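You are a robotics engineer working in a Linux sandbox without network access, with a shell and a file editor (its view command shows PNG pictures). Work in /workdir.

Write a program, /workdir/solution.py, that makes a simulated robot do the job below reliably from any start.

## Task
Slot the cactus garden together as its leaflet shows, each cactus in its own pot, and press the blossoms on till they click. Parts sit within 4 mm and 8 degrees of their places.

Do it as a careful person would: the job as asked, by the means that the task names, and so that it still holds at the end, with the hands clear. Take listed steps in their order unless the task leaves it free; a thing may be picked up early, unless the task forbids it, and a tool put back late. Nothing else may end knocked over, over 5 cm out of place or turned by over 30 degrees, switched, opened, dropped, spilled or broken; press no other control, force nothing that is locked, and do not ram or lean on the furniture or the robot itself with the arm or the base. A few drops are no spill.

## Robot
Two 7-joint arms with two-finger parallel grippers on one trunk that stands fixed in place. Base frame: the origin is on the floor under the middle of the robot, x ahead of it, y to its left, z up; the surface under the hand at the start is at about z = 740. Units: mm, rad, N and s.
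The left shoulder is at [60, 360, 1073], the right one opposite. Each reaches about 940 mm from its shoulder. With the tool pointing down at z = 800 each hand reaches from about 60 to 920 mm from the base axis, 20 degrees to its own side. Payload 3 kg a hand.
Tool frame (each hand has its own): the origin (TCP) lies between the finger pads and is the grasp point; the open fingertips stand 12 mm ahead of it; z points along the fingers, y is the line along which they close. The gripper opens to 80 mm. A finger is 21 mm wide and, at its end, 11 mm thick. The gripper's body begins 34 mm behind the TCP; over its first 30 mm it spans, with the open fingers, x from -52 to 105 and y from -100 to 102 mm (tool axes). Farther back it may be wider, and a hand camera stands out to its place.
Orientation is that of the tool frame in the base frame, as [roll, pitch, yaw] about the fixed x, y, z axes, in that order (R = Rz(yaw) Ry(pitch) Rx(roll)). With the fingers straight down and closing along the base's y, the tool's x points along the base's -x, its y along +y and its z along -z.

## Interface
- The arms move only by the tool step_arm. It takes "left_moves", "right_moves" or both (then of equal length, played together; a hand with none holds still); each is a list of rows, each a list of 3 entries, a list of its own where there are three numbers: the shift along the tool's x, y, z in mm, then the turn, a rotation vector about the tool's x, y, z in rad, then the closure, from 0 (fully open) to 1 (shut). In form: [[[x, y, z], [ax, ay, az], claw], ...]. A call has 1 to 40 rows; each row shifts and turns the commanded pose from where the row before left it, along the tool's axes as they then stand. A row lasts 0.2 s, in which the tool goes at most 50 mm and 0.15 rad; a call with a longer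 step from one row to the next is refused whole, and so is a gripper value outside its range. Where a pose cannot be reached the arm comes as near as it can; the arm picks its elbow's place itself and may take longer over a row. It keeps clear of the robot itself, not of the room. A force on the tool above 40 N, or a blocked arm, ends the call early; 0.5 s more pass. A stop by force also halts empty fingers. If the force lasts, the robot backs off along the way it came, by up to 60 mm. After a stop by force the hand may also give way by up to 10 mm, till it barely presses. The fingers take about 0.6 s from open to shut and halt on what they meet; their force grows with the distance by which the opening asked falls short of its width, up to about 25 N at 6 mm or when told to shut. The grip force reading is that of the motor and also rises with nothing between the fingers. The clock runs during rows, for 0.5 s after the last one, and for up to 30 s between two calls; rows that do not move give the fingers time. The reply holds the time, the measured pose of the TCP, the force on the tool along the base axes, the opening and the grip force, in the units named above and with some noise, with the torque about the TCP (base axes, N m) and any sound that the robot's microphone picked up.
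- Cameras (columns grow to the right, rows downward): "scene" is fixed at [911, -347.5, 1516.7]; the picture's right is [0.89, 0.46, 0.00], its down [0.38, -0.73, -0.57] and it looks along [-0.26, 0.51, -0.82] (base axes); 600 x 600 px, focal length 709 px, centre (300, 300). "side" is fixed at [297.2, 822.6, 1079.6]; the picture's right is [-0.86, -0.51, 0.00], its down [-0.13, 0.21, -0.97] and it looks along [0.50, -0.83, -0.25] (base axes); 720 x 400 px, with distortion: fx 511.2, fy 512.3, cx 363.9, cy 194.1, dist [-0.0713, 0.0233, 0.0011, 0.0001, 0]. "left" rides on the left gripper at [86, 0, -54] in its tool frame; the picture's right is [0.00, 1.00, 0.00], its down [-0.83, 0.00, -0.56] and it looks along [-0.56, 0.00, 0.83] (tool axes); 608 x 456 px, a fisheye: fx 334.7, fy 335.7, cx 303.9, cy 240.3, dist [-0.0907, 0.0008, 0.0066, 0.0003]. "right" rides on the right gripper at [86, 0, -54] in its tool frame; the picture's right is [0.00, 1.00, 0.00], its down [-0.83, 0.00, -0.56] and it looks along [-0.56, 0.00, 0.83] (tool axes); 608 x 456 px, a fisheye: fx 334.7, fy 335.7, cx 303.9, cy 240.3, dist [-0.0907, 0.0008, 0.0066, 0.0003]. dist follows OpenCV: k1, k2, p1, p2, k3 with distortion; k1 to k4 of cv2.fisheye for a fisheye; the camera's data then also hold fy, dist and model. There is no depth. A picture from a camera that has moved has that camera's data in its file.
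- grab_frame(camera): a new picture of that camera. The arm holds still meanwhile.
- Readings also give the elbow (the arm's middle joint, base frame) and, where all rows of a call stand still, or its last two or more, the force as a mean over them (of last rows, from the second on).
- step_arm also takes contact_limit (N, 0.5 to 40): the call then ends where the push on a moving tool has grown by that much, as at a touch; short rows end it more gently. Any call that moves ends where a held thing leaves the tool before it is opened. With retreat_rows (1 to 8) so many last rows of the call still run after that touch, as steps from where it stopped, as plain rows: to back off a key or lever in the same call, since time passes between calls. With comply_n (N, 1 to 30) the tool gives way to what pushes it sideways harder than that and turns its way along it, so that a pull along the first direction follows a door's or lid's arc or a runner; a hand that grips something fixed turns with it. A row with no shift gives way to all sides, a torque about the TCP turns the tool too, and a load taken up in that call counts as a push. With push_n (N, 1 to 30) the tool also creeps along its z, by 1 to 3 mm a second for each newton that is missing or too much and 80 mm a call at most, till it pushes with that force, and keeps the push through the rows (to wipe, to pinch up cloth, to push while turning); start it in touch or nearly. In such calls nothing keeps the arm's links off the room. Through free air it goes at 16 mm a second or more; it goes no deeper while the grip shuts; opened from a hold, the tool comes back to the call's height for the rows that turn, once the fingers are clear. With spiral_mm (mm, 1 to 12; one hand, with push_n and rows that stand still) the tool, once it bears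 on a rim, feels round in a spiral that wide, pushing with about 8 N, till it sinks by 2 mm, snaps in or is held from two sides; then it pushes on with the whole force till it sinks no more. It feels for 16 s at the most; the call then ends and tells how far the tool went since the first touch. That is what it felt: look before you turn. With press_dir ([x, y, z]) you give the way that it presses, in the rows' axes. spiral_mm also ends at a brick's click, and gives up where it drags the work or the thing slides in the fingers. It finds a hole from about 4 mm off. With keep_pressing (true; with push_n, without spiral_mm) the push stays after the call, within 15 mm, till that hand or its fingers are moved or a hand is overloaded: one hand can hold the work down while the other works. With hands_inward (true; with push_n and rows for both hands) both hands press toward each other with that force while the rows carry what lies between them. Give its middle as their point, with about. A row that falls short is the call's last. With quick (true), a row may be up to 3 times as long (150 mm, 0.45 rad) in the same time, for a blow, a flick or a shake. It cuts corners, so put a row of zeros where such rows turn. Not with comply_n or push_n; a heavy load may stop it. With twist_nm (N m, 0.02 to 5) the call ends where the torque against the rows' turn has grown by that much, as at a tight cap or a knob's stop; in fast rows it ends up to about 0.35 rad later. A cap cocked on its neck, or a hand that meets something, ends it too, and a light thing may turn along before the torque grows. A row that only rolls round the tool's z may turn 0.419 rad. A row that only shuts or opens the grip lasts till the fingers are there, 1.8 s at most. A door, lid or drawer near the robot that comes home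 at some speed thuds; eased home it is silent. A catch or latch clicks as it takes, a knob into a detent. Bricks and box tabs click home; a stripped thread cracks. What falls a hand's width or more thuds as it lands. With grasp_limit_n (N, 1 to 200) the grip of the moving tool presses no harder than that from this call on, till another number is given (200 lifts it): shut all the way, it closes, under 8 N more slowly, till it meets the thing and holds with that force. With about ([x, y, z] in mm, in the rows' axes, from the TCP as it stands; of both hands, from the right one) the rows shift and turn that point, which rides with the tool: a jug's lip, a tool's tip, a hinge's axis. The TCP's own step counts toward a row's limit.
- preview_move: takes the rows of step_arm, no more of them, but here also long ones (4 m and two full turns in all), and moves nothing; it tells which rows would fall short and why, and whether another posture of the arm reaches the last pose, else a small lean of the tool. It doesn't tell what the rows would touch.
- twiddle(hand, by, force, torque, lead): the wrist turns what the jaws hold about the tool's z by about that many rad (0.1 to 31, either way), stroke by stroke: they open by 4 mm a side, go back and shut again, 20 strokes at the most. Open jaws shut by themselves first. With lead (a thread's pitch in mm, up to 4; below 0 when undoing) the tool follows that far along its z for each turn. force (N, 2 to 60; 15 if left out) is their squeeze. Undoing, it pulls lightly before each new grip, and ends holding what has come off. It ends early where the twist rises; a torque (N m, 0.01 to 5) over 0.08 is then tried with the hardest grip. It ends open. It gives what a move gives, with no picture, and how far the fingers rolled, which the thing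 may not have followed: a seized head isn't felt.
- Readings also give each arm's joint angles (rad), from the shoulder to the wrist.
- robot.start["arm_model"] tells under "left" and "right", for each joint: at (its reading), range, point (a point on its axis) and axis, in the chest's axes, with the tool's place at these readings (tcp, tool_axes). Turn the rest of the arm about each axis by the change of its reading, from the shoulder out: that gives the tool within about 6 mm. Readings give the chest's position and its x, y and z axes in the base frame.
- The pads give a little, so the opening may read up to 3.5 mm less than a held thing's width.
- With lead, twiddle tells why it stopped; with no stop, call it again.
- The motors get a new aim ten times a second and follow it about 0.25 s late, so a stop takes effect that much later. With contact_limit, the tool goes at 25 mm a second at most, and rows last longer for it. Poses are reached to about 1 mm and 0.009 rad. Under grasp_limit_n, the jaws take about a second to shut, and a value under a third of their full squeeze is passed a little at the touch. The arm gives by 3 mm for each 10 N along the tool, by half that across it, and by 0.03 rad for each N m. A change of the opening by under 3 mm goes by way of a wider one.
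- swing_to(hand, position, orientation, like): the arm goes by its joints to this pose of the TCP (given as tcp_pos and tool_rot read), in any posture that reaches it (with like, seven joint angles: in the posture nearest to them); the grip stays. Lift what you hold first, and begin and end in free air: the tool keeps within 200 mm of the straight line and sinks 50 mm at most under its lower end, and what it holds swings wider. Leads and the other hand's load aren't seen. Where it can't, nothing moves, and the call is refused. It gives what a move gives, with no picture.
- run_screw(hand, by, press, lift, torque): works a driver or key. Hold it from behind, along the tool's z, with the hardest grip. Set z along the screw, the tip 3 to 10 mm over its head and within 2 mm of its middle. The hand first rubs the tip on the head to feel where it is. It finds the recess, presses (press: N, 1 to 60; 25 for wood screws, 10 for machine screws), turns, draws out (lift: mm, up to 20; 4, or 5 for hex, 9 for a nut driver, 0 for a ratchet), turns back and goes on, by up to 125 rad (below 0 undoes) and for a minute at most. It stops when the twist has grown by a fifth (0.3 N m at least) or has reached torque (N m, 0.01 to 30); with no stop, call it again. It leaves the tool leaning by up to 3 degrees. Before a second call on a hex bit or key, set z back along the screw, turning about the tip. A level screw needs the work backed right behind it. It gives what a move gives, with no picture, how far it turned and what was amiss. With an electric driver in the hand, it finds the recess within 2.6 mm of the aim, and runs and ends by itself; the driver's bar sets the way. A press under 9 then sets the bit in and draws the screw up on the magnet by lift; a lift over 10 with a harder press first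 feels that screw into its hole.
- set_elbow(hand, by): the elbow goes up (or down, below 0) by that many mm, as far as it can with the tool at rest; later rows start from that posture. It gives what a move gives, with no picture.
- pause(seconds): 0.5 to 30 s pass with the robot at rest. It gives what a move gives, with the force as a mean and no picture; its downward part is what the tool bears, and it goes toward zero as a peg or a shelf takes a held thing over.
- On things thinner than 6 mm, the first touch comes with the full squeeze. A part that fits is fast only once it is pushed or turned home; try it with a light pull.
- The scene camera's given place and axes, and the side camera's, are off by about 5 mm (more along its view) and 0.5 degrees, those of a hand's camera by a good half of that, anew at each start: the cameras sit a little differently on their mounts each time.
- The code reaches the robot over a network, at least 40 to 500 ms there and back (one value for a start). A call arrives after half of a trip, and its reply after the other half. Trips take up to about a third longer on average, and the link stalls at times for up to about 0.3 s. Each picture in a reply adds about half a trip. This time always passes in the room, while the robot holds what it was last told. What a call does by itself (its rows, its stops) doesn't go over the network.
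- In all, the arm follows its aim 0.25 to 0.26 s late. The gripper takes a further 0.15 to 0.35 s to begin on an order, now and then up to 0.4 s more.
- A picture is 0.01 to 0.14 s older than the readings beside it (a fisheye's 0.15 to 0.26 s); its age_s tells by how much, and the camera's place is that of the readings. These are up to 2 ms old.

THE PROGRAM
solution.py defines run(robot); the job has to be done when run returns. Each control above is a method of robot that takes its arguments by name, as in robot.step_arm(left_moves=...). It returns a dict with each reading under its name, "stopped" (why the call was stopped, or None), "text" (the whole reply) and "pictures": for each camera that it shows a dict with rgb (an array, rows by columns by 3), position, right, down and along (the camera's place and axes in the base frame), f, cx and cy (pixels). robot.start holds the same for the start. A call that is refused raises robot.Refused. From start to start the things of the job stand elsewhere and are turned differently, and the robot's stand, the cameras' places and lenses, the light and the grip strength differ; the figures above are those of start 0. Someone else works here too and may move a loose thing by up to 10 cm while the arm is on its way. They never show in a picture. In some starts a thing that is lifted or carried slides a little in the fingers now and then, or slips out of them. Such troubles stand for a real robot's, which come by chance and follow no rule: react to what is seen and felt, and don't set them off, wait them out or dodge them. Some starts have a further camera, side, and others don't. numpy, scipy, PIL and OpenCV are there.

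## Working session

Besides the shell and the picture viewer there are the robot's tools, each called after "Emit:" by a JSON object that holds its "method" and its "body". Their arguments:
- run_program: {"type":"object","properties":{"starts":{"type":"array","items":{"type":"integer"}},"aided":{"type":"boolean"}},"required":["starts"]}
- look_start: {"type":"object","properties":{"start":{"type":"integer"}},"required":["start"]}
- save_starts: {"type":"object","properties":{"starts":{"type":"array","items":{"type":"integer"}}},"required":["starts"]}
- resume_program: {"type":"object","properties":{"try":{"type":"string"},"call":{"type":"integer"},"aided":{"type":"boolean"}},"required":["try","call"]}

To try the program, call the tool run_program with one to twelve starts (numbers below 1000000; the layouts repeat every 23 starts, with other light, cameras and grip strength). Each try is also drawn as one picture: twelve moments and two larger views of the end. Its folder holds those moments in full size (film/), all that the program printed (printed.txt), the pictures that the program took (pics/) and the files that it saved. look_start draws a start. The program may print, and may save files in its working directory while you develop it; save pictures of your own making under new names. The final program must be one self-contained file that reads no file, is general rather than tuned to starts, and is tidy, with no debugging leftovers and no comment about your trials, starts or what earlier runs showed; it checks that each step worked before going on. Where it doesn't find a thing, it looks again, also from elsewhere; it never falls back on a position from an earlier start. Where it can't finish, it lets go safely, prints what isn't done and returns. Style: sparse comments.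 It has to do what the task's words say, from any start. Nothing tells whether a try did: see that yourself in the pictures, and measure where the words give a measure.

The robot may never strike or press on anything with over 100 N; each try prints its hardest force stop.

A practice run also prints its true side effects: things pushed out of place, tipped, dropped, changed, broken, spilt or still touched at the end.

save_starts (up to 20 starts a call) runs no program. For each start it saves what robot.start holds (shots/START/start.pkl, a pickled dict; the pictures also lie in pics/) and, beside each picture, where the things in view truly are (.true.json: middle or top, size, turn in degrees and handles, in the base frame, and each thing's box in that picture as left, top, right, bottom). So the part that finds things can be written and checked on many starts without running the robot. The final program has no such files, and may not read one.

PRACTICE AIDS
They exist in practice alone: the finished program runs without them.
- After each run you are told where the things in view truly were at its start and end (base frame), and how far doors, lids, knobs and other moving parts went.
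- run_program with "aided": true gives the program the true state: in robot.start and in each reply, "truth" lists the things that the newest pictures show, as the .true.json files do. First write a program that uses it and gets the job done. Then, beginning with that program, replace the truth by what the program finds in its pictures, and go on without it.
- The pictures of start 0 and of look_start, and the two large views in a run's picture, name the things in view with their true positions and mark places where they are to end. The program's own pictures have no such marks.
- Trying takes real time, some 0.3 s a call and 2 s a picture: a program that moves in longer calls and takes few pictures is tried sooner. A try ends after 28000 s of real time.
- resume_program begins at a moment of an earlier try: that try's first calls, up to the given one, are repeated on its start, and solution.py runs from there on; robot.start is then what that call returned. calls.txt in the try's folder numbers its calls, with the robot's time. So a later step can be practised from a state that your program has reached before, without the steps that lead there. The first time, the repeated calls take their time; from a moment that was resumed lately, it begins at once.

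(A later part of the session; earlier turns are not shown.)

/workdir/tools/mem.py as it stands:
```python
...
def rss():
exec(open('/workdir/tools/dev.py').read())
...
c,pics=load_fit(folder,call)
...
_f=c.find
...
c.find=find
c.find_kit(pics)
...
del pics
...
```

```bash
cd /workdir && wc -l src/* && sed -n 1,220p src/c_vision.py; cat tools/mem.py
```

```text
    77 src/a_math.py
   235 src/b_shapes.py
   372 src/c_vision.py
   263 src/d_arm.py
   265 src/e_cell.py
   116 src/f_survey.py
   448 src/g_jobs.py
   625 src/h_work.py
  2401 total
# ---------------------------------------------------------------- finding things in pictures


def spread(mm, degrees):
    return np.r_[np.ones(3) * mm, np.radians(np.ones(3) * degrees)]


class Link:
    """An uncertain pose: the estimate, and the prior's mean and deviation along its own axes."""

    def __init__(self, pose, sigma):
        self.set(pose, sigma)

    def set(self, pose, sigma=None):
        self.pose, self.mean = pose.copy(), pose.copy()
        if sigma is not None:
            self.sigma = sigma


def compose(chain):
    T = np.eye(4)
    for link in chain:
        T = T @ link.pose
    return T


class Thing:
    def __init__(self, name, shape, pose=None):
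        self.name, self.shape, self.carrier, self.is_pot = name, shape, None, name.endswith("pot")
        self.origin = self.aim = None  # where it was picked up, and where it's being taken
        self.missing = self.strayed = self.clicked = False
        self.link = Link(np.eye(4) if pose is None else pose, spread(3, 3))

    @property
    def chain(self):
        return (self.carrier.chain if self.carrier else []) + [self.link]

    @property
    def pose(self):
        return compose(self.chain)

    def put(self, pose, sigma=None, carrier=None):
        """Sets the pose in the room; from now on the thing rides on the carrier, a hand or a thing."""
        self.carrier = carrier
        self.link.set(inv(compose(carrier.chain)) @ pose if carrier else pose, sigma)


def ancestors(thing):
    return [thing] + (ancestors(thing.carrier) if isinstance(thing.carrier, Thing) else [])


def white_point(rgb):
    """Chroma and brightness of the grey things that fill most of a picture."""
    pixels = rgb[::3, ::3].reshape(-1, 3).astype(float)
    pixels = pixels[(pixels.min(1) > 50) & (pixels.max(1) < 245)]
    logs = np.log(pixels + 4)
    chroma, centre = logs[:, (0, 2)] - logs[:, 1:2], np.zeros(2)
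    for radius in np.repeat([0.25, 0.15, 0.1, 0.07, 0.05], 4):
        near = np.linalg.norm(chroma - centre, axis=1) < radius
        centre = chroma[near].mean(0)
    return centre, np.median(pixels[near].mean(1))


class Picture:
    def __init__(self, data, chain, white, hands):
        self.chain, self.hands, self.data = chain, hands, data
        self.rgb = cv2.GaussianBlur(data["rgb"].astype(np.float32), (0, 0), 0.6)
        logs = np.log(self.rgb + 4)
        self.chroma = logs[..., (0, 2)] - logs[..., 1:2] - white[0].astype(np.float32)
        self.light = np.log((self.rgb.max(2) + self.rgb.mean(2) + 2) / (2 * np.float32(white[1])))
        self.maps = {}

    @property
    def pose(self):
        return compose(self.chain)

    def without(self, things):
        """A copy in which the things have lost their colour."""
        blank = copy.copy(self)
        blank.chroma, blank.maps = self.chroma.copy(), {}
        for thing in things:
            uv, seen = self.project(act(inv(self.pose) @ thing.pose, thing.shape.hull))
            if seen.any():
                cv2.fillConvexPoly(blank.chroma, cv2.convexHull(uv[seen].astype(np.int32)), (0, 0))
        return blank

    def likeness(self, colour):
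        """How much each pixel is like the colour, from 0 to 255."""
        if colour not in self.maps:
            red, blue, dim, bright = list(COLOURS.values())[colour]
            centre = np.float32([red, blue])
            size = np.linalg.norm(centre)
            off = self.chroma - centre
            along = off @ unit(centre)
            across = (off ** 2).sum(2) - along ** 2
            along = np.where(along > 0, along / (0.06 + 0.5 * size), along / (0.05 + 0.25 * size))
            beyond = np.maximum(0, np.maximum(np.log(dim) - self.light, self.light - np.log(bright)))
            cost = along ** 2 + across / (0.05 + 0.13 * size) ** 2 + (beyond / 0.15) ** 2
            self.maps[colour] = np.rint(255 * np.exp(-cost / 2)).astype(np.uint8)
        return self.maps[colour]

    def project(self, points):
        """Pixels of points in the camera's frame, and which of them are in the picture."""
        d, (k1, k2, k3, k4) = self.data, map(float, self.data["dist"])
        r = np.hypot(points[..., 0], points[..., 1]) + 1e-9
        angle = np.arctan2(r, points[..., 2])
        a = np.minimum(angle, 1.4) ** 2
        scale = angle * (1 + a * (k1 + a * (k2 + a * (k3 + a * k4)))) / r
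        u, v = points[..., 0] * scale * d["f"] + d["cx"], points[..., 1] * scale * d["fy"] + d["cy"]
        rows, columns = self.light.shape
        return np.stack([u, v], -1), (angle < 1.02) & (u > 4) & (v > 4) & (u < columns - 5) & (v < rows - 5)


def hidden(eye, points, hands, things, own=None):
    """Which world points lie behind a hand or one of the things, seen from the eye."""
    blocked = np.zeros(len(points), bool)
    solids = [(pose, boxes, None) for pose, boxes in hands]
    for pose, boxes, thing in solids + [(t.pose, t.shape.boxes, t) for t in things]:
        flat = thing is not None and thing.shape.mask is not None
        if thing is not None and thing is own and not flat:
            continue
        back = inv(pose)
        start = act(back, points)
        rays = act(back, eye) - start + 1e-9
        margin = np.array([-1.5, 1.5] if thing is None else [0, 0])[:, None, None]
        cuts = (boxes[:, :, None] + margin - start) / rays
        near, far = cuts.min(1).max(-1), cuts.max(1).min(-1)
        near = np.maximum(near, 0.6 / np.linalg.norm(rays, axis=1))
        hit = ((near < far) & (far < 1)).any(0)
        if flat and hit.any():
            along = np.linspace(near[0, hit], far[0, hit], 12)[..., None]
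            depth = thing.shape.covers(start[hit] + along * rays[hit])
            hit[hit] = (depth > (0.5 if thing is own else -0.7)).any(0)
        blocked |= hit
    return blocked


def sample(image, uv):
    uv = uv.astype(np.float32)
    return cv2.remap(image, uv[..., 0], uv[..., 1], cv2.INTER_LINEAR, borderMode=cv2.BORDER_REPLICATE)


def colour_match(pictures, shape, poses, most=200):
    """How well the pictures show the shape's colours, for each of many poses."""
    total, count = np.zeros(len(poses)), np.zeros(len(poses))
    stride = len(shape.skin) // most + 1
    skin = shape.skin[np.random.default_rng(0).permutation(len(shape.skin))[::stride]].astype(np.float32)
    for picture in pictures:
        local = (inv(picture.pose) @ poses).astype(np.float32)
        turned = local[:, :3, :3].transpose(0, 2, 1)
        points = skin[:, :3] @ turned + local[:, None, :3, 3]
        towards = unit((turned @ -local[:, :3, 3:])[..., 0])
        uv, seen = picture.project(points)
        weight = seen * np.clip(3 * towards @ skin[:, 3:6].T - 0.3, 0, 1) * skin[:, 7] * stride
        for colour in np.unique(skin[:, 6]):
            of = skin[:, 6] == colour
            total += (sample(picture.likeness(int(colour)), uv[:, of]) * weight[:, of]).sum(1) / 255
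        count += weight.clip(0).sum(1)
    return total / (count + 0.3)


def brighter(pictures, inside, outside, poses):
    """How much brighter the inside points look than their partners, for each of many poses."""
    total, count = np.zeros(len(poses)), np.zeros(len(poses))
    for picture in pictures:
        local = inv(picture.pose) @ poses
        (a, seen), (b, _) = (picture.project(points @ local[:, :3, :3].transpose(0, 2, 1) + local[:, None, :3, 3])
                             for points in (inside, outside))
        total += (seen * np.clip(sample(picture.light, a) - sample(picture.light, b), -0.3, 0.3)).sum(1)
        count += seen.sum(1)
    return total / (count + len(inside) / 2) / 0.3


def taken(things, shape, poses):
    """For each of many poses, whether the shape's middle would lie in one of the things."""
    inside, middles = np.zeros(len(poses), bool), poses[:, :3] @ (0, 0, shape.height / 2, 1)
    for thing in things:
        local, boxes = act(inv(thing.pose), middles)[:, None], thing.shape.boxes
        inside |= ((local > boxes[:, 0] - (4, 4, 0)) & (local < boxes[:, 1] + (4, 4, 0))).all(2).any(1)
    return inside


def scattered(centre, extent):
    """Random places and headings round the centre."""
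    count = int(np.clip(np.prod(extent) / 3, 3000, 24000))
    places = np.random.default_rng(0).uniform(-1, 1, (count, 3)) * (*extent, np.pi)
    T = np.tile(np.eye(4), (count, 1, 1))
    T[:, :3, :3] = Rotation.from_euler("z", places[:, 2:]).as_matrix()
    T[:, :2, 3] = places[:, :2]
    return centre @ T


def tumbled(poses):
    """The poses, half of them leaning."""
    rng, poses = np.random.default_rng(1), poses.copy()
    lean = rng.normal(size=(len(poses), 3)) * rng.choice((0, 0, 0, 0.3, 0.3, 0.8), (len(poses), 1))
    poses[:, :3, :3] = Rotation.from_rotvec(lean).as_matrix() @ poses[:, :3, :3]
    return poses


def search(pictures, shape, poses, others, keep, tilting):
    """Leads many poses to the few free ones at which the shape best matches the colours."""
    rng, middle = np.random.default_rng(0), shift(z=shape.height / 2)
    score = colour_match(pictures, shape, poses, 30)
    rounds = (6 * keep, 60, 9, 0.3), (3 * keep, 60, 4, 0.12), (2 * keep, 60, 2, 0.05), (keep, 1, 0, 0)
    for count, brood, mm, rad in rounds:
        chosen, score, poses = [], score - taken(others, shape, poses), poses @ middle
        marks = np.c_[poses[:, :3, 3], poses[:, :3, 2] * 30 * tilting]
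        for i in np.argsort(-score)[:2000]:
            if len(chosen) < count and (np.linalg.norm(marks[chosen] - marks[i], axis=1) > 22).all():
                chosen.append(i)
        poses = np.repeat(poses[chosen], brood, 0)
        noise = rng.normal(size=(len(poses), 6)) * (mm, mm, tilting * mm / 2, tilting * rad / 2, tilting * rad / 2, rad)
        noise[::brood] = 0
        poses[:, :3, 3] += noise[:, :3]
        poses[:, :3, :3] = Rotation.from_rotvec(noise[:, 3:]).as_matrix() @ poses[:, :3, :3]
        poses = poses @ inv(middle)
        score = colour_match(pictures, shape, poses)
    return list(zip(poses, score))

import resource,os
def rss():
exec(open('/workdir/tools/dev.py').read())
log=keep=lambda *a:None
print('import',rss())
folder=sys.argv[1]
call=min(int(f[-8:-4]) for f in glob.glob(f'/workdir/runs/{folder}/fit_*.pkl'))
c,pics=load_fit(folder,call)
print('loaded',len(pics),rss())
old=c.things; c.things={k:v for k,v in old.items() if k in('base','leaflet','other leaflet','other kit')}
c.find_leaflets(pics,c.things['base']); print('leaflets',rss())
_f=c.find
def find(p,t,*a):
    r=_f(p,t,*a); print(t.name,rss(),round(time.process_time()),np.round(gap(t.pose,old[t.name].pose),1)); return r
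c.find=find
c.find_kit(pics)
c.fit(pics,[t for t in c.scene if len(t.shape.edges)],mounts=True); print('fit',rss())
del pics
for t in c.scene: t.put(t.pose,AT_REST)
steps=leaflet_steps(c.things)
for job in steps[1]+steps[0]:
    p=Planner(c,job,job is not steps[0][0]).plan(); print(job.part.name,rss(),round(time.process_time()),[len(a.joints.known) for a in c.arms])
```

```bash
cd /workdir && sed -n 220,372p src/c_vision.py; cat src/f_survey.py
```

```text
class Sighting:
    """A thing's predicted edges in one picture, and the picture's edges beside each of them."""

    def __init__(self, picture, thing, scene, reach):
        self.picture, self.thing = picture, thing
        edges = thing.shape.edges
        camera = picture.pose
        local = inv(camera) @ thing.pose
        points = act(local, edges[:, :3])
        facing = -(edges[:, 6:12].reshape(-1, 2, 3) @ local[:3, :3].T * unit(points)[:, None]).sum(-1)
        uv, seen = picture.project(points)
        slope = np.stack([picture.project(points + 0.01 * e)[0] - uv for e in np.eye(3)], -1) / 0.01
        tangent = np.einsum("nij,nj->ni", slope, edges[:, 3:6] @ local[:3, :3].T)
        length = np.linalg.norm(tangent, axis=1)
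        hole = edges[:, 13] == COLOUR["hole"]
        outline = (facing.max(1) > 0) & (facing.min(1) < 0)
        seen &= np.where(edges[:, 14], outline, np.where(hole, facing[:, 0], facing.max(1)) > 0.08) & (length > 0.4)
        seen[seen] = ~hidden(camera[:3, 3], act(camera, points[seen]), picture.hands, scene, thing)
        self.count = seen.sum()
        if not self.count:
            return
        self.edges, self.uv, facing, hole = edges[seen], uv[seen], facing[seen], hole[seen]
        tangent = unit(tangent[seen])
        self.normal = tangent[:, ::-1] * (1, -1)
        self.points = act(camera, points[seen])
        self.gradient = np.einsum("ni,nij->nj", self.normal, slope[seen]) @ camera[:3, :3].T
        self.weight = np.minimum(1, length[seen] * thing.shape.step / 4)

        offsets = np.arange(-reach - 2, reach + 2.1, 0.5)
        line = self.uv[:, None] + offsets[:, None] * self.normal[:, None]
        profile = sum(sample(picture.rgb, line + k * tangent[:, None]) for k in (-1, 0, 1)) / 3
        change = profile[:, 4:-2] - profile[:, 2:-4]
        strength = np.linalg.norm(change, axis=2)
        before, here, after = strength[:, :-2], strength[:, 1:-1], strength[:, 2:]
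        contrast = here / (profile[:, 4:-4].mean(2) + 25)
        self.offsets = offsets[4:-4]
        self.found = self.offsets + 0.25 * (after - before) / np.maximum(2 * here - before - after, 1e-6)
        cue, cues = np.zeros(here.shape), np.zeros((self.count, 1))
        for side, part in ((0, slice(7, -1)), (1, slice(1, -7))):
            for colour in np.unique(self.edges[:, 12 + side]).astype(int):
                of = (self.edges[:, 12 + side] == colour) & (facing[:, side] > 0.15)
                if colour < COLOUR["hole"] and of.any():
                    cue[of] += sample(picture.likeness(colour), line[of][:, part]) / 255
                    cues[of] += 1
        cue = np.where(cues > 0, cue / np.maximum(cues, 1), 0.5)
        darker = np.where(hole[:, None] & (change[:, 1:-1].sum(2) < 0), 0.05, 1)
        peak = (here >= before) & (here > after)
        self.merit = peak * contrast ** 2 / (contrast ** 2 + 0.07 ** 2) * (0.25 + 0.75 * cue) * darker

    def jacobian(self, link):
        J = np.zeros((self.count, 6))
        for sign, chain in ((1, self.thing.chain), (-1, self.picture.chain)):
            if link in chain:
                frame = compose(chain[:chain.index(link) + 1])
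                g = self.gradient @ frame[:3, :3]
                J += sign * np.c_[g, np.cross(act(inv(frame), self.points), g)]
        return J

    def match(self, expected, tolerance):
        value = self.merit * np.exp(-0.5 * np.minimum(((self.found - expected[:, None]) / tolerance) ** 2, 60))
        best = np.arange(self.count), value.argmax(1)
        return np.where(value[best] > 0, self.found[best], expected), value[best]


def sightings(pictures, things, scene, reach):
    found = [Sighting(p, t, scene, reach) for p in pictures for t in things]
    return [s for s in found if s.count >= 4]


def align(pictures, things, scene, link, sigma, reach=14):
    """Coarse search for one link's pose, within about twice sigma."""
    seen = sightings(pictures, things, scene, reach)
    if not seen:
        return
    J = np.vstack([s.jacobian(link) for s in seen])
    merit = np.vstack([s.merit * s.weight[:, None] for s in seen]).astype(np.float32)
    keep = slice(None, None, len(J) // 500 + 1)
    J, merit = J[keep], merit[keep]
    rng = np.random.default_rng(0)
    tries = rng.normal(size=(3000, 6)) * sigma
    tries[0] = 0
    for blur, stride in ((3.5, 0.3), (2.5, 0.15), (2.0, 0.07), (1.5, 0.0)):
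        kernel = np.exp(-0.5 * (np.arange(-8, 9) / blur) ** 2)
        padded = np.pad(merit, ((0, 0), (9, 9)))
        table = np.max([np.roll(padded, k - 8, 1) * w for k, w in enumerate(kernel)], 0)
        cells = np.rint((tries @ J.T + reach) * 2 + 9).clip(0, table.shape[1] - 1).astype(int)
        score = table[np.arange(len(J)), cells].mean(1) - 0.002 * ((tries / sigma) ** 2).sum(1)
        best = tries[np.argsort(-score)[:30]]
        tries = np.vstack([best, np.repeat(best, 40, 0) + rng.normal(size=(1200, 6)) * sigma * stride])
    link.pose = link.pose @ twist(best[0])


def refine(pictures, things, scene, links, reaches=(5, 3, 2)):
    """Least-squares fit of the links to the pictures' edges."""
    sigma = np.concatenate([link.sigma for link in links])
    for reach in reaches:
        seen = sightings(pictures, things, scene, reach)
        rows = [np.hstack([s.jacobian(link) for link in links]) for s in seen]
        prior = np.concatenate([between(link.pose, link.mean) for link in links])
        step = np.zeros(len(prior))
        for tolerance in np.geomspace(reach / 2, max(0.7, reach / 4), 4):
            stiffness = 1 / (sigma ** 2 + (prior - step) ** 2 / 4)  # a prior that's far off counts less
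            H, b = np.diag(stiffness), stiffness * prior
            for s, J in zip(seen, rows):
                found, value = s.match(J @ step, tolerance)
                weighted = J.T * (s.weight * value)
                H += weighted @ J
                b = b + weighted @ found
            step = np.linalg.solve(H, b)
        for link, d in zip(links, step.reshape(-1, 6)):
            link.pose = link.pose @ twist(d)


def agreement(pictures, things, scene, unseen=0.0):
    """The share of the things' visible edges that the pictures bear out."""
    seen = sightings(pictures, things, scene, 2)
    borne_out = sum(s.weight @ s.match(np.zeros(s.count), 1.0)[1] for s in seen)
    return (borne_out + 5 * unseen) / (sum(s.weight.sum() for s in seen) + 5)


def colour_shown(pictures, thing, scene):
    """How much of the thing's own colour the pictures show where it would be in view."""
    skin, shown = thing.shape.skin, 0
    skin = skin[(skin[:, 7] > 0) & (skin[:, 6] == COLOUR.get(thing.shape.colour))]
    points, normals = act(thing.pose, skin[:, :3]), skin[:, 3:6] @ thing.pose[:3, :3].T
    for picture in pictures if len(skin) else ():
        eye = picture.pose[:3, 3]
        uv, seen = picture.project(act(inv(picture.pose), points))
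        facing = np.sqrt((unit(eye - points) * normals).sum(1).clip(0))
        seen &= ~hidden(eye, points, picture.hands, scene, thing)
        shown += (seen * facing * (sample(picture.likeness(int(skin[0, 6])), uv[None]) / 255 - 0.15)).mean()
    return max(shown, 0)


def line_up(pictures, things, scene, link, wide, leaps=()):
    """Fits the link near its prior and, if that fits clearly better, after a leap or up to twice wide from there."""
    pose, mean, results = link.pose, link.mean, []
    for leap in [None, np.eye(4), *leaps]:
        link.pose, link.mean = pose, mean
        if leap is not None:
            link.pose = leap @ pose
            align(pictures, things, scene, link, wide, 30)
            link.set(link.pose)
        align(pictures, things, scene, link, link.sigma * 0.7)
        refine(pictures, things, scene, [link], (4, 2))
        colour = np.sqrt(0.02 + sum(colour_shown(pictures, thing, scene) for thing in things))
        results.append((agreement(pictures, things, scene) * colour * (0.8 if results else 1), link.pose, link.mean))
    _, link.pose, link.mean = best_first(results)[0]
    if link.pose is not results[0][1]: log("  wide", things[0].name, np.array([r[0] for r in results]) / results[0][0], between(pose, link.pose) * DEG)


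class Survey(Cell):
    # target (back, out), azimuth (outward), elevation, distance
    VIEWS = [((0, 40), -70, 55, 270), ((0, 0), -115, 62, 260), ((0, 40), 0, 78, 250),
             ((10, 110), -15, 38, 310), ((60, 200), 45, 58, 290), ((110, 270), 5, 72, 290),
             ((0, 120), 75, 45, 290)]

    def find_board(self, pictures):
        board, self.things = Thing("base", board_shape()), {}
        for attempt in range(4):
            if self.find(pictures, board, shift(650), (280, 550), 0, np.r_[8, 8, 3, STANDING[3:]], 0.25):
                break
            pictures = []
            for arm in self.arms:
                arm.move(shift(480 + 40 * attempt, arm.sign * (330 - 50 * attempt), 1100) @ DOWN)
                pictures.append(self.picture(arm))
        else:
            raise Lost("the garden base is not to be seen")
        if board.pose[:2, 0] @ board.pose[:2, 3] < 0:
            board.link.set(board.pose @ turn("z", 180))
        self.find_leaflets(pictures, board)
        return board, pictures

    def find_leaflets(self, pictures, board):
        """The garden's leaflet stands behind the base, in a row with another kit's and close to the wall."""
        along, up, lean = spaced(-200, 200, 16), spaced(20, 130, 8), turn("y", -60)
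        edges = [np.vstack([lattice([d], along, [0]), lattice(up, [d - 210, 210 - d], [0])]) for d in (4, -5)]

        def best(centre, angles, backs, sides, neighbours=(0,), count=None):
            places = np.array([centre @ turn("z", a) @ shift(x, y) for a, x, y in lattice(angles, backs, sides)])
            scores = sum(brighter(pictures, edges[0][:count], edges[1][:count], places @ shift(y=y) @ lean)
                         for y in neighbours)
            return scores.max(), places[scores.argmax()]

        own = shift(*board.pose[:2, 3], self.table + 4) @ turn("z", heading(board.pose))
        own = best(own, spaced(-8, 8, 0.7), spaced(110, 190, 2), [0], count=len(along))[1]
        own = best(own, [0], [0], spaced(-200, 200, 3))[1]
        rows = []
        for side in (-1, 1):
            row = best(own, spaced(-3, 3, 0.3), spaced(-6, 6, 2), (-3, 0, 3), (0, 660 * side))[1]
            rows.append((*best(row, [0], [0], side * spaced(480, 900, 3)), row))
        score, other, own = best_first(rows)[0]
        log("leaflet", own[:3, 3], heading(own), other[:3, 3], [round(float(r[0]), 2) for r in rows])
        self.wall = own @ shift(195)
        self.things["leaflet"] = Thing("leaflet", leaflet_shape(), own @ lean)
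        self.things["other leaflet"] = Thing("leaflet", leaflet_shape(), other @ lean)
        self.things["other kit"] = Thing("other kit", neighbour_shape(), raised(other, -4))
        if score < 0.3:
            del self.things["other leaflet"], self.things["other kit"]

    def survey(self):
        """Finds the base and the parts, and begins anew if the base is moved meanwhile."""
        from_above = [self.picture(a, self.robot.start["pictures"][a.side]) for a in self.arms]
        for _ in range(3):
            (board, from_above), pictures = self.find_board(from_above), []
            for arm in self.arms:
                self.park(self.other(arm))
                for (back, out), azimuth, elevation, distance in self.VIEWS:
                    target = act(board.pose, np.array([back, out * arm.sign, 16]))
                    pictures += self.look(arm, target, heading(board.pose) + azimuth * arm.sign, elevation, distance)
            self.calibrate(pictures, board)
            if min(agreement([picture], [board], self.scene, 0.5) for picture in pictures) > 0.35:
                break
            for arm in self.arms:
                arm.mount.pose, self.table = arm.mount.mean, TABLE
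                self.park(arm)
            from_above = [self.picture(arm) for arm in self.arms]
        else:
            raise Lost("the views of the garden base don't agree")
        self.find_leaflets(from_above + pictures, board)
        self.find_kit(pictures)
        self.fit(pictures, [t for t in self.scene if len(t.shape.edges)], mounts=True)
        self.table = board.pose[2, 3]
        for arm in self.arms:
            arm.mount.set(arm.mount.pose)
        for name, thing in self.things.items():
            rack = self.things.get(RACKS.get(name.split()[0])) if name not in BLOCKS else None
            thing.put(thing.pose, PLAY if rack else AT_REST, rack)
        return pictures  # dbg

    def calibrate(self, pictures, board):
        """Finds how the cameras sit on the hands, from the base seen in many ways."""
        board.link.sigma = np.r_[10, 10, 2, np.radians([0.1, 0.1, 5])]
        board.link.set(shift(*board.pose[:2, 3], TABLE) @ turn("z", heading(board.pose)))
        for wide in (spread(6, 0.5), spread(2, 0.2)):
            for picture in pictures:
                hand = picture.chain[0]
                hand.pose = hand.mean
                align([picture], [board], self.scene, hand, wide, 30)
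            self.fit(pictures, [board], mounts=True)
        self.table = board.pose[2, 3]
        turned = self.try_places(pictures, board, [board.pose, board.pose @ turn("z", 180)], STANDING)
        board.link.set(turned[0][1], STANDING)

    def find_kit(self, pictures):
        def locate(name, shape, centre, extent, height=0, sigma=STANDING):
            thing = Thing(name, shape)
            for side in (0, 0.6, -0.6, None):
                if self.find(pictures, thing, centre, extent, height, sigma, 0.32 if side == 0 else 0.25):
                    return thing.pose
                if side is not None:
                    pictures.extend(self.overview(act(centre, side * extent[1] * Y)))
            raise Lost("the %s is not to be found" % name)

        garden = self.things["base"].pose
        racks = {name: locate(name, block_shape(*size), garden, (190, 400)) for name, size in BLOCKS.items()}
        locate("fence", plate_shape("fence", "white", 10), racks["fence block"], (5, 5), 6, LEANING)
        for kind, cactus in itertools.product(("broad", "pegged"), CACTI):
            name = kind + " " + cactus
            locate(name, plate_shape(name, cactus, 24), racks[kind + " rack"], (110, 60), 4, LEANING)
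        locate("sign", plate_shape("sign", "yellow", 10), racks["broad rack"], (110, 60), 12, LEANING)
        for i in range(3):
            locate("blossom %d" % i, blossom_shape(), racks["pegged rack"], (90, 70), 22)
        for colour in POCKETS:
            locate(colour + " pot", pot_shape(colour), garden @ shift(50), (220, 450))
```

```bash
cd /workdir && cat src/d_arm.py src/e_cell.py
```

```text
# ---------------------------------------------------------------- the arms

DOWN = turn("y", 180)
UPPER_ARM, FOREARM, HAND = np.array([(82.5, 0, 316), (-82.5, 0, 384), (-88, 0, 207)])
SPARE = 10.0  # how much wider than a part the fingers open
FLAT_HELD = np.r_[2, 0.3, 2, np.radians([0.7, 2.5, 0.7])]
BULK_HELD = np.r_[2, 0.8, 2, np.radians([1.5, 2.5, 1.5])]


class Trouble(Exception):
    """Something went wrong that another attempt may mend."""


class Lost(Trouble):
    """Something went wrong for good."""


def raised(T, by):
    return shift(z=by) @ T


def camera_pose(data):
    T = shift(*data["position"])
    T[:3, :3] = Rotation.from_matrix(np.column_stack([data["right"], data["down"], data["along"]])).as_matrix()
    return T


def distance_to_boxes(points, boxes):
    if not len(points):
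        return 100.0
    points = np.ascontiguousarray(points.T)
    outside = np.maximum(boxes[:, 0, :, None] - points, points - boxes[:, 1, :, None])
    deepest = outside.max(1).min()
    return deepest if deepest < 0 else np.sqrt((np.maximum(outside, 0) ** 2).sum(1).min())


def straight(A, B, step, turn_step=0.13):
    """Poses along the straight way from A to B."""
    d = between(A, B)
    n = int(max(np.linalg.norm(d[:3]) / step, np.linalg.norm(d[3:]) / turn_step)) + 1
    return [A @ twist(d * (i + 1) / n) for i in range(n)]


def spin(axis, angles):
    """Rotation matrices about y (1) or z (2)."""
    R, i, j = np.zeros(np.shape(angles) + (3, 3)), (axis + 1) % 3, (axis + 2) % 3
    R[..., axis, axis], R[..., i, i], R[..., j, j] = 1, np.cos(angles), np.cos(angles)
    R[..., j, i], R[..., i, j] = np.sin(angles), -np.sin(angles)
    return R


class Joints:
    """An arm's kinematics. Angles count as in the left arm; times mirror they are this arm's readings."""

    def __init__(self, start, side):
        model = start["arm_model"][side]
        self.root = shift(*start["chest position"])
        self.root[:3, :3] = np.transpose(start["chest axes"])
        self.root = self.root @ shift(*model["point"][0])
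        self.mirror = np.ones(7) if side == "left" else np.array([-1, 1, -1, 1, -1, 1, -1])
        self.limits, self.known = np.sort(np.transpose(model["range"]) * self.mirror, 0), {}
        self.limits[0, 3] = 0.65  # the arm is nearly straight there

    def frames(self, q):
        """The elbow, the wrist and the tool's pose."""
        R = self.root[:3, :3] @ spin(2, -q[0]) @ spin(1, q[1]) @ spin(2, -q[2])
        elbow = self.root[:3, 3] + R @ UPPER_ARM
        R = R @ spin(1, q[3])
        wrist = elbow + R @ FOREARM
        R = R @ spin(2, -q[4]) @ spin(1, q[5])
        T = shift(*wrist + R @ HAND)
        T[:3, :3] = R @ spin(2, -q[6])
        return elbow, wrist, T

    def margin(self, q):
        return np.degrees(np.minimum(q - self.limits[0], self.limits[1] - q).min(-1))

    def solutions(self, T):
        """Joint angles that give the pose, for many angles of the last joint."""
        q7 = np.tile(np.linspace(*self.limits[:, 6], 200), 2)
        R = T[:3, :3] @ spin(2, q7)
        reach = T[:3, 3] @ R - HAND
        a, b = np.linalg.norm(UPPER_ARM), np.linalg.norm(FOREARM)
        with np.errstate(invalid="ignore"):
            q4 = np.arccos(((reach ** 2).sum(1) - a * a - b * b) / (2 * a * b)) + np.arccos(UPPER_ARM @ FOREARM / a / b)
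            span = UPPER_ARM @ spin(1, q4) + FOREARM
            q5 = np.arcsin(reach[:, 1] / span[:, 0])
        q5[200:] = np.copysign(np.pi, q5[200:]) - q5[200:]
        q6 = np.arctan2(span[:, 0] * np.cos(q5), span[:, 2]) - np.arctan2(reach[:, 0], reach[:, 2])
        R = R @ spin(1, -q6) @ spin(2, q5) @ spin(1, -q4)
        side = -np.sign(R[:, 2, 0])
        q1, q3 = -np.arctan2(side * R[:, 1, 2], side * R[:, 0, 2]), np.arctan(R[:, 2, 1] / R[:, 2, 0])
        return np.c_[q1, side * np.arccos(R[:, 2, 2].clip(-1, 1)), q3, q4, q5, q6, q7]

    def posture(self, T, like=None):
        """The angles for the pose, or None: elbow high, wrist bent, joints far from their stops and near to like."""
        key = T.round(2).tobytes(), like is None or like.tobytes()
            q = self.solutions(inv(self.root) @ T)
            q = q[(self.margin(q) > 2) & (np.abs(q[:, 2]) < 1.2)]
            cost = q[:, 2] ** 2 + (q[:, 4] / 2) ** 2 + 10 / np.minimum(self.margin(q), 30) + (0.3 - q[:, 5]).clip(0)
            cost += 0 if like is None else ((q - like) ** 2).sum(1) / 2
            self.known[key] = q[cost.argmin()] if len(q) else None

    def spheres(self, q):
        """Centres and radii that enclose the arm from the elbow on."""
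        elbow, wrist, T = self.frames(q)
        hand = np.array([(0, y, -85, 58) for y in (-60, -20, 20, 60)] + [(0, 80, -55, 42), (0, -80, -55, 42)] + [
            (90, 0, -66, 32), (0, 45, -12, 30), (0, -45, -12, 30), (0, 0, -135, 62), (0, 0, -210, 75)])
        return np.vstack([np.c_[act(T, hand[:, :3]), hand[:, 3]], np.c_[np.linspace(wrist, elbow, 7), np.full(7, 75)]])


class Arm:
    def __init__(self, robot, side):
        self.robot, self.side, self.sign = robot, side, 1 if side == "left" else -1
        self.reply, self.joints = robot.start, Joints(robot.start, side)
        self.shoulder = self.joints.root[:3, 3]
        self.opening, self.held, self.slip = self.width, None, Link(np.eye(4), spread(1, 1))
        self.shunned = []  # poses at which something went wrong
        self.arrive(self.reading)
        first = robot.start["pictures"][side]
        self.mount = Link(inv(self.pose) @ camera_pose(first), spread(3, 0.5))
        self.white = white_point(first["rgb"])

    @property
    def pose(self):
        return self.link.pose

    @property
    def chain(self):
        return [self.link, self.slip]

    @property
    def reading(self):
        T = shift(*self.reply[self.side + "_tcp_pos"])
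        T[:3, :3] = Rotation.from_euler("xyz", self.reply[self.side + "_tool_rot"]).as_matrix()
        return T

    @property
    def angles(self):
        return self.joints.mirror * self.reply[self.side + "_joint angles"]

    @property
    def width(self):
        return self.reply[self.side + "_gripper_width"]

    @property
    def boxes(self):
        """What of the hand blocks a camera's sight; the bracket doesn't."""
        return hand_boxes(self.width)[:-1]

    def arrive(self, pose):
        self.link = Link(pose, spread(0.5, 0.15))

    def slack(self, T):
        """Degrees left to the nearest stop of a joint, or 0 out of reach."""
        q = self.joints.posture(T)
        return 0 if q is None else self.joints.margin(q)

    def spheres(self, T=None, q=None):
        """Spheres round the arm and what it holds, as it stands or with the hand at T."""
        q = self.angles if T is None else self.joints.posture(T) if q is None else q
        if not self.held:
            return self.joints.spheres(q)
        load = act((self.pose if T is None else T) @ inv(self.pose) @ self.held.pose, self.held.shape.hull[::10])
        return np.vstack([self.joints.spheres(q), np.c_[load, np.zeros(len(load))]])

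    def rows(self, poses):
        closure = float(np.clip(1 - self.opening / 80, 0, 1))
        steps = [between(A, B) for A, B in zip([self.pose] + poses, poses)]
        return {self.side + "_moves": [[d[:3].tolist(), d[3:].tolist(), closure] for d in steps]}

    def reaches(self, poses):
        return "fall short" not in self.robot.preview_move(**self.rows(poses))["text"]

    def run(self, poses, **options):
        """Plays the poses as rows. Returns whether the hand got to the last one."""
        for first in range(0, len(poses), 40):
            batch, start = poses[first:first + 40], self.pose
            self.reply = self.robot.step_arm(**self.rows(batch), **options)
            if self.reply["stopped"] or "out of reach" in self.reply["text"]:
                on_line = re.search(r"stopped in row (\d+).*on the row's line", self.reply["text"])
                rows = list(zip([start] + batch, batch))[:int(on_line[1])][-4:] if on_line else []
                way = [T for A, B in rows for T in straight(A, B, 0.3)] or [self.reading]
                self.arrive(min(way, key=lambda T: np.linalg.norm((T - self.reading)[:3, 3])))
                self.check_hold()
                return False
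            self.settle(batch[-1], gap(start, batch[-1])[0])
            self.check_hold()
        return True

    def check_hold(self):
        """Notes a click of the held part; raises Trouble if the fingers have lost it."""
        part = self.held
        if not part:
            return
        part.clicked |= "snap" in self.reply["text"] or "click" in self.reply["text"]
        if self.width < 0.6 * part.shape.size.min():
            self.lose()
            raise Trouble("the %s has slipped out of the hand" % part.name)

    def settle(self, target, distance):
        """After a short move the commanded pose is more exact than the reading."""
        off, angle = gap(target, self.reading)
        trust = 0.3 * min(1, distance / 80) if off < 4 and angle < 1.2 else 0.6
        self.arrive(target @ twist(trust * between(target, self.reading)))

    def move(self, target, step=30, **options):
        pause = [] if "contact_limit" in options else [target] * 2
        return self.run(straight(self.pose, target, step) + pause, **options)

    def swing(self, target, angles):
        """Goes there by the joints. Returns False if the robot won't."""
        try:
            self.reply = self.robot.swing_to(
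                hand=self.side, position=target[:3, 3].tolist(),
                orientation=Rotation.from_matrix(target[:3, :3]).as_euler("xyz").tolist(),
                like=(angles * self.joints.mirror).tolist())
        except self.robot.Refused:
            log("refused", traceback.format_exc().strip().split("\n")[-1][-60:], self.side, target[:3, 3], self.pose[:3, 3], *DEBUG_APART(self, target))
            return False
        if self.reply["stopped"]:
            self.arrive(self.reading)
            self.check_hold()
            raise Trouble("the %s hand was stopped on its way: %s" % (self.side, self.reply["stopped"]))
        self.settle(target, 100)
        self.check_hold()
        if np.abs(self.angles - angles).max() > 0.2 or gap(target, self.reading)[0] > 3.5: log("SWING", self.angles - angles, gap(target, self.reading))
        return True

    def glide(self, target, angles):
        """Goes there in rows along the way that the joints would take. Returns whether it could."""
        stops = [self.pose] + [self.joints.frames(q)[2] for q in np.linspace(self.angles, angles, 7)[1:-1]] + [target]
        poses = [T for A, B in zip(stops, stops[1:]) for T in straight(A, B, 40)]
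        log("glide", len(poses), target[:3, 3], self.pose[:3, 3])
        return len(poses) <= 40 and self.reaches(poses) and self.run(poses + [target] * 2)

    def grip(self, opening):
        self.opening = opening
        self.run([self.pose])

    def close_on(self, part, width):
        """Shuts the fingers; opens them again and returns False unless they stop on the part."""
        self.grip(0)
        log(" width", self.width, width, self.reply[self.side + "_force"])
        least = min(width, part.shape.size[0]) if part.shape.guise else width
        gripped = least - 3.7 < self.width < width + 3
        if not gripped:
            self.grip(min(width + SPARE, 80))
        return gripped

    def hold(self, part, pose):
        self.held, self.slip = part, Link(np.eye(4), FLAT_HELD if self.width < 8 else BULK_HELD)
        part.put(pose, carrier=self)

    def lose(self):
        """The held part lies somewhere under the hand from now on."""
        part, self.held = self.held, None
        part.put(part.pose)
        part.missing = part.strayed = True


# ---------------------------------------------------------------- the workplace

TABLE = 740.0
STANDING = np.r_[6, 6, 0.4, np.radians([0.3, 0.3, 6])]
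LEANING = np.r_[6, 6, 0.6, np.radians([0.5, 3, 6])]
AT_REST = np.r_[2.5, 2.5, 0.4, np.radians([0.2, 0.2, 2])]
PLAY = np.r_[0.8, 0.8, 0.3, np.radians([0.5, 1.5, 1.5])]
BLOCKS = {"pegged rack": (170, 116, 22), "broad rack": (210, 80, 22), "fence block": (36, 230, 16)}
RACKS = {"fence": "fence block", "broad": "broad rack", "sign": "broad rack",
         "pegged": "pegged rack", "blossom": "pegged rack"}
CACTI = {"round": "blue", "tall": "orange", "paddle": "cream"}


class Space:
    """Distances from the things on the table."""

    def __init__(self, things, table):
        self.points, self.table, self.cells = np.vstack([act(t.pose, t.shape.hull) for t in things]), table, {}

    def room(self, T, boxes, most=30):
        low, high = boxes[:, 0].min(0) - most, boxes[:, 1].max(0) + most
        lowest = (boxes * T[2, :3]).min(1).sum(1).min() + T[2, 3]
        reach = T[:2, 3] + (np.sort(np.stack([low, high], -1) * T[:2, :3, None]).sum(1)).T
        key = (*np.floor(reach[0] / 40), *np.ceil(reach[1] / 40), np.floor((lowest - most) / 10))
        if key not in self.cells:
            inside = (self.points > np.r_[key[:2], key[4] / 4] * 40) & (self.points < np.r_[key[2:4], np.inf] * 40)
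            self.cells[key] = self.points[inside.all(1)].T.copy()
        local = T[:3, :3].T @ (self.cells[key] - T[:3, 3:])
        near = local[:, ((local > low[:, None]) & (local < high[:, None])).all(0)]
        return min(distance_to_boxes(near.T, boxes), lowest - self.table, most)

    def hand_room(self, T, opening, most=30):
        return self.room(T, CORES, self.room(T, hand_boxes(opening), most) + BULGE) - BULGE


class Relief:
    """The heights of the table and of the solid things on it, as they would bear the given thing."""

    def __init__(self, cell, thing):
        hull, heights = thing.shape.hull, np.full((400, 500), cell.table, np.float32)
        self.points = np.random.default_rng(0).permutation(hull)[:60].astype(np.float32)
        for other in cell.scene:
            if other.shape.mask is None and thing not in ancestors(other):
                points = act(other.pose, other.shape.hull)
                np.maximum.at(heights, self.cells(points), points[:, 2])
        self.heights = cv2.morphologyEx(heights, cv2.MORPH_CLOSE, np.ones((5, 5)))

    @staticmethod
    def cells(points):
        return (points[..., 0] / 4).astype(int).clip(0, 399), (points[..., 1] / 4 + 250).astype(int).clip(0, 499)

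    def clearances(self, poses):
        points = self.points @ np.swapaxes(poses[..., :3, :3], -1, -2) + poses[..., None, :3, 3]
        return points[..., 2] - self.heights[self.cells(points)]

    def rested(self, poses):
        poses = poses.copy()
        poses[:, 2, 3] -= np.partition(self.clearances(poses), 2)[:, 2]
        return poses

    def bears(self, pose):
        clearances = self.clearances(pose)
        return np.quantile(clearances, 0.15) > -8 and clearances.min() < 30


def apart(a, b):
    return (np.linalg.norm(a[:, None, :3] - b[:, :3], axis=2) - a[:, None, 3] - b[:, 3]).min()


class Cell:
    """Both arms and what is known of the things round them."""

    def __init__(self, robot):
        self.robot = robot
        self.arms = [Arm(robot, "left"), Arm(robot, "right")]
        self.things, self.table, self.wall = {}, TABLE, shift(2000)
        self.blind = []  # camera places from which something was not to be seen

    @property
    def scene(self):
        return list(self.things.values())

    def other(self, arm):
        return self.arms[arm is self.arms[0]]

    def load(self, thing):
        return [t for t in self.scene if t.carrier is thing]

    def space(self, *without):
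        return Space([t for t in self.scene if t not in without and t.carrier not in self.arms], self.table)

    def on_table(self, pose):
        """Whether a thing at that pose stands upright on the table itself."""
        return leaning(pose) < 3 and pose[2, 3] < self.table + 3

    def stretch(self):
        """A test for whether a point lies over the stretch of table that the things stand on."""
        back = inv(self.wall)
        used = act(back, self.space().points)[:, :2]
        low, high = used.min(0), np.minimum(used.max(0), (-100, np.inf))
        return lambda point: ((low < act(back, point)[:2]) & (act(back, point)[:2] < high)).all()

    def wall_room(self, spheres):
        """An arm's distance from the wall and, for its wrist and forearm, from the leaflets."""
        wrist = spheres[spheres[:, 3] > 70, :3]
        sheets = [distance_to_boxes(act(inv(t.pose), wrist), t.shape.boxes) - 55 for t in self.scene if t.name == "leaflet"]
        return min(sheets + [-(act(inv(self.wall), spheres[:, :3])[:, 0] + spheres[:, 3]).max()])

    def rests(self, arm, poses=()):
        """Places for the idle hand before its own shoulder; first those clear of the other hand at the poses."""
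        other = self.other(arm)
        spheres = np.vstack([other.spheres()] + [other.spheres(T) for T in poses if other.slack(T)])
        places = [shift(*arm.shoulder) @ turn("z", angle * arm.sign) @ shift(out, 0, up) @ DOWN
                  for out, up in ((370, -60), (290, -120), (400, 150)) for angle in (10, 0, -10, -20, -30, -40, -50)]
        places = [T for T in places if arm.slack(T)]
        return sorted(places, key=lambda T: -min(apart(arm.spheres(T), spheres), 1.5 * self.wall_room(arm.spheres(T)), 90))

    def picture(self, arm, data=None):
        data = data or self.robot.grab_frame(camera=arm.side)["pictures"][arm.side]
        return Picture(data, [arm.link, arm.mount], arm.white, [(a.pose, a.boxes) for a in self.arms])

    def view(self, arm, target, azimuth, elevation, distance):
        """The hand's pose whose camera looks at the target from that direction."""
        camera = (shift(*target) @ turn("z", azimuth) @ turn("y", 90 + elevation) @ turn("z", 90)
                  @ shift(z=-distance))
        return camera @ inv(arm.mount.pose)

    def route(self, arm, goal, caution, insist):
        """Poses and joint angles that lead to the goal clear of the things and the other arm, or None.

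        With more caution (0 to 3), the way draws farther back towards the robot.
        If it insists, the arm may also keep to the posture that it has."""
        space, spheres = self.space(), self.other(arm).spheres()
        start, joints, checked = arm.pose, arm.joints, {}
        grip = inv(start) @ arm.held.pose if arm.held else None
        error = start - joints.frames(arm.angles)[2]

        def margins(q, T):
            room, own = space.hand_room(T, arm.width), arm.spheres(T, q)
            if arm.held:
                room = min(room, space.room(raised(T @ grip, -10), arm.held.shape.boxes))
            return np.array([room, apart(own, spheres), self.wall_room(own)])

        def clear(A, a, B, b):
            n = int(gap(A, B)[0] / 10 + np.abs(b - a).max() / 0.06) + 1
            for f in np.random.default_rng(0).permutation(n) / n + 1 / n:
                q = a + f * (b - a)
                T = joints.frames(q)[2] + (A is start) * (1 - f) * error
                eased = [least + 0.15 * np.linalg.norm(T[:2, 3] - place) for place, least in tight]
                if (T[2, 3] < min(A[2, 3], B[2, 3]) - 40 or np.linalg.norm((T - A - f * (B - A))[:3, 3]) > 170
                        or (margins(q, T) < np.min(eased + [(15, 20, 30)], 0)).any()):
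                    return False
            return True

        def in_stages(A, B):
            """The straight way with two stops, at which the hand is turned as the joints would turn it."""
            a, b = joints.posture(A), joints.posture(B)
            stops = [] if a is None or b is None else [(f, joints.frames(a + f * (b - a))[2]) for f in (1 / 3, 2 / 3)]
            return [A] + [shift(*(A + f * (B - A) - T)[:3, 3]) @ T for f, T in stops] + [B]

        def drawn(T, pull, rise):
            return shift(*unit((arm.shoulder - T[:3, 3]) * (1, 1, 0)) * pull) @ raised(T, max(0, rise))

        if not arm.slack(goal):
            return None
        tight = [(T[:2, 3], margins(q, T) - 2) for q, T in ((arm.angles, start), (joints.posture(goal), goal))]
        options, rest = [] if caution else [[]], self.rests(arm)[0]
        for pull, height in itertools.product((0, 80, 180)[caution:], range(820, 1120, 20)):
            if height > min(start[2, 3], goal[2, 3]) + 10:
                ends = [drawn(T, pull, height - T[2, 3]) for T in (start, goal)]
                options += [ends[1:], ends[:1]] * (not caution) + [ends] + [in_stages(*ends)] * (height > 1000)
        steps = (0, 60), (80, 60), (0, 0), (0, 130), (80, 130), (80, 220), (180, 220)
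        options += [[drawn(start, *a), rest, drawn(goal, *b)] for a, b in itertools.product(steps, steps)]
        for steady, option in itertools.product((False, True)[:1 + insist], options):
            way = [(start, arm.angles)]
            for T in [T for T in option if min(max(gap(T, start)), max(gap(T, goal))) > 5] + [goal]:
                way.append((T, joints.posture(T, way[-1][1] if steady else None)))
                key = way[-1][1] is not None and np.r_[way[-2][1], way[-1][1]].tobytes()
                if key not in checked:
                    checked[key] = key and clear(*way[-2], *way[-1])
                if not checked[key]:
                    break
            else:
                return way[1:]
        return None

    def travel(self, arm, goal, insist=True):
        """Takes the hand to the goal; if the robot won't swing there by any route, then row by row."""
        for caution in (0, 1, 2, 3) if insist else (0,):
            way = self.route(arm, goal, caution, insist)
            if way is None and not caution:
                return False
            if way and all(arm.swing(*stop) for stop in way):
                return True
        way = insist and self.route(arm, goal, 0, insist)
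        return bool(way) and all(arm.swing(*stop) or arm.glide(*stop) for stop in way)

    def park(self, arm, poses=()):
        if not any(gap(arm.pose, T)[0] < 20 or self.travel(arm, T) for T in self.rests(arm, poses)[:5]):
            raise Trouble("the %s hand finds no way out" % arm.side)

    def look(self, arm, target, azimuth, elevation, distance):
        """A picture from about that direction, in a list that is empty if the arm can't get there."""
        T = self.view(arm, target, azimuth, elevation, distance)
        for _ in range(20):
            if arm.slack(T) < 8:
                T = shift(*unit((arm.shoulder - T[:3, 3]) * (1, 1, 0)) * 12) @ T
        T = raised(T, max(0, self.table + 175 - T[2, 3]))
        usable = arm.slack(T) >= 8 and min(self.space().hand_room(T, arm.width), self.wall_room(arm.spheres(T))) > 25
        return [self.picture(arm)] if usable and self.travel(arm, T, insist=False) else []

    def overview(self, place, distance=320, directions=((-60, 55), (0, 70), (45, 50))):
        """Pictures from a few sides, by the hands that are free."""
        pictures, ahead = [], heading(self.things["base"].pose)
        for arm in sorted(self.arms, key=lambda a: np.linalg.norm(a.shoulder - place)):
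            if not arm.held and len(pictures) < 3:
                self.park(self.other(arm), [shift(*place + 150 * Z) @ DOWN])
                for azimuth, elevation in directions:
                    pictures += self.look(arm, place, ahead + azimuth * arm.sign, elevation, distance)
        return pictures

    def fit(self, pictures, things, mounts=False):
        links = [t.carrier.slip if t.carrier in self.arms else t.link for t in things]
        hands = [p.chain[0] for p in pictures] + [t.carrier.link for t in things if t.carrier in self.arms]
        extra = list(dict.fromkeys(hands)) + [a.mount for a in self.arms if mounts]
        refine(pictures, things, self.scene, links + extra)

    def try_places(self, pictures, thing, places, sigma):
        """Fits the thing from each of the places, leaving it where it was; returns (quality, pose), the best first."""
        results, link, carrier = [], thing.link, thing.carrier
        scene = [t for t in self.scene if t is not thing] + [thing]
        for pose in places:
            thing.link, thing.carrier = Link(pose, sigma), None
            if thing.shape.size.max() > 150:
                align(pictures, [thing], scene, thing.link, sigma * (1.5, 1.5, 0.5, 0.1, 0.1, 0.4), 30)
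            align(pictures, [thing], scene, thing.link, sigma * 0.5)
            refine(pictures, [thing], scene, [thing.link], (3, 2))
            colour = colour_match(pictures, thing.shape, thing.pose[None])[0]
            results.append((np.sqrt(max(colour, 0) * agreement(pictures, [thing], scene)), thing.pose))
        thing.link, thing.carrier = link, carrier
        return best_first(results)

    def seek(self, pictures, thing, guesses, sigma, tilting=False):
        """Searches the pictures for the thing, from sets of random poses; returns (quality, pose), the best first."""
        shape, others = thing.shape, [t for t in self.scene if thing not in ancestors(t)]
        twins = [t for t in others if t.shape.colour == shape.colour]
        blanked = [picture.without(twins) for picture in pictures] if thing in self.scene else pictures
        hits = [hit for poses in guesses for hit in search(blanked, shape, poses, others, 4, tilting)]
        hits.sort(key=lambda hit: -hit[1])
        places = [T @ turn("z", angle) for T, score in hits[:8] for angle in {0, shape.guise}
                  if score > max(0.1, 0.6 * hits[0][1])]
        return [r for r in self.try_places(pictures, thing, places, sigma) if not taken(others, shape, r[1][None])]

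    def find(self, pictures, thing, centre, extent, height, sigma, least):
        """Searches for a thing that stands round the centre and enters it where it's found."""
        centre = shift(*centre[:2, 3], self.table + height) @ turn("z", heading(centre))
        results = self.seek(pictures, thing, [scattered(centre, extent)], sigma)
        if not results or results[0][0] < 0.4: log("find", thing.name, [round(float(r[0]), 2) for r in results], results[0][1][:3, 3] if results else None)
        if not results or results[0][0] < least:
            return False
        thing.put(results[0][1], sigma)
        self.things[thing.name] = thing
        return True
```

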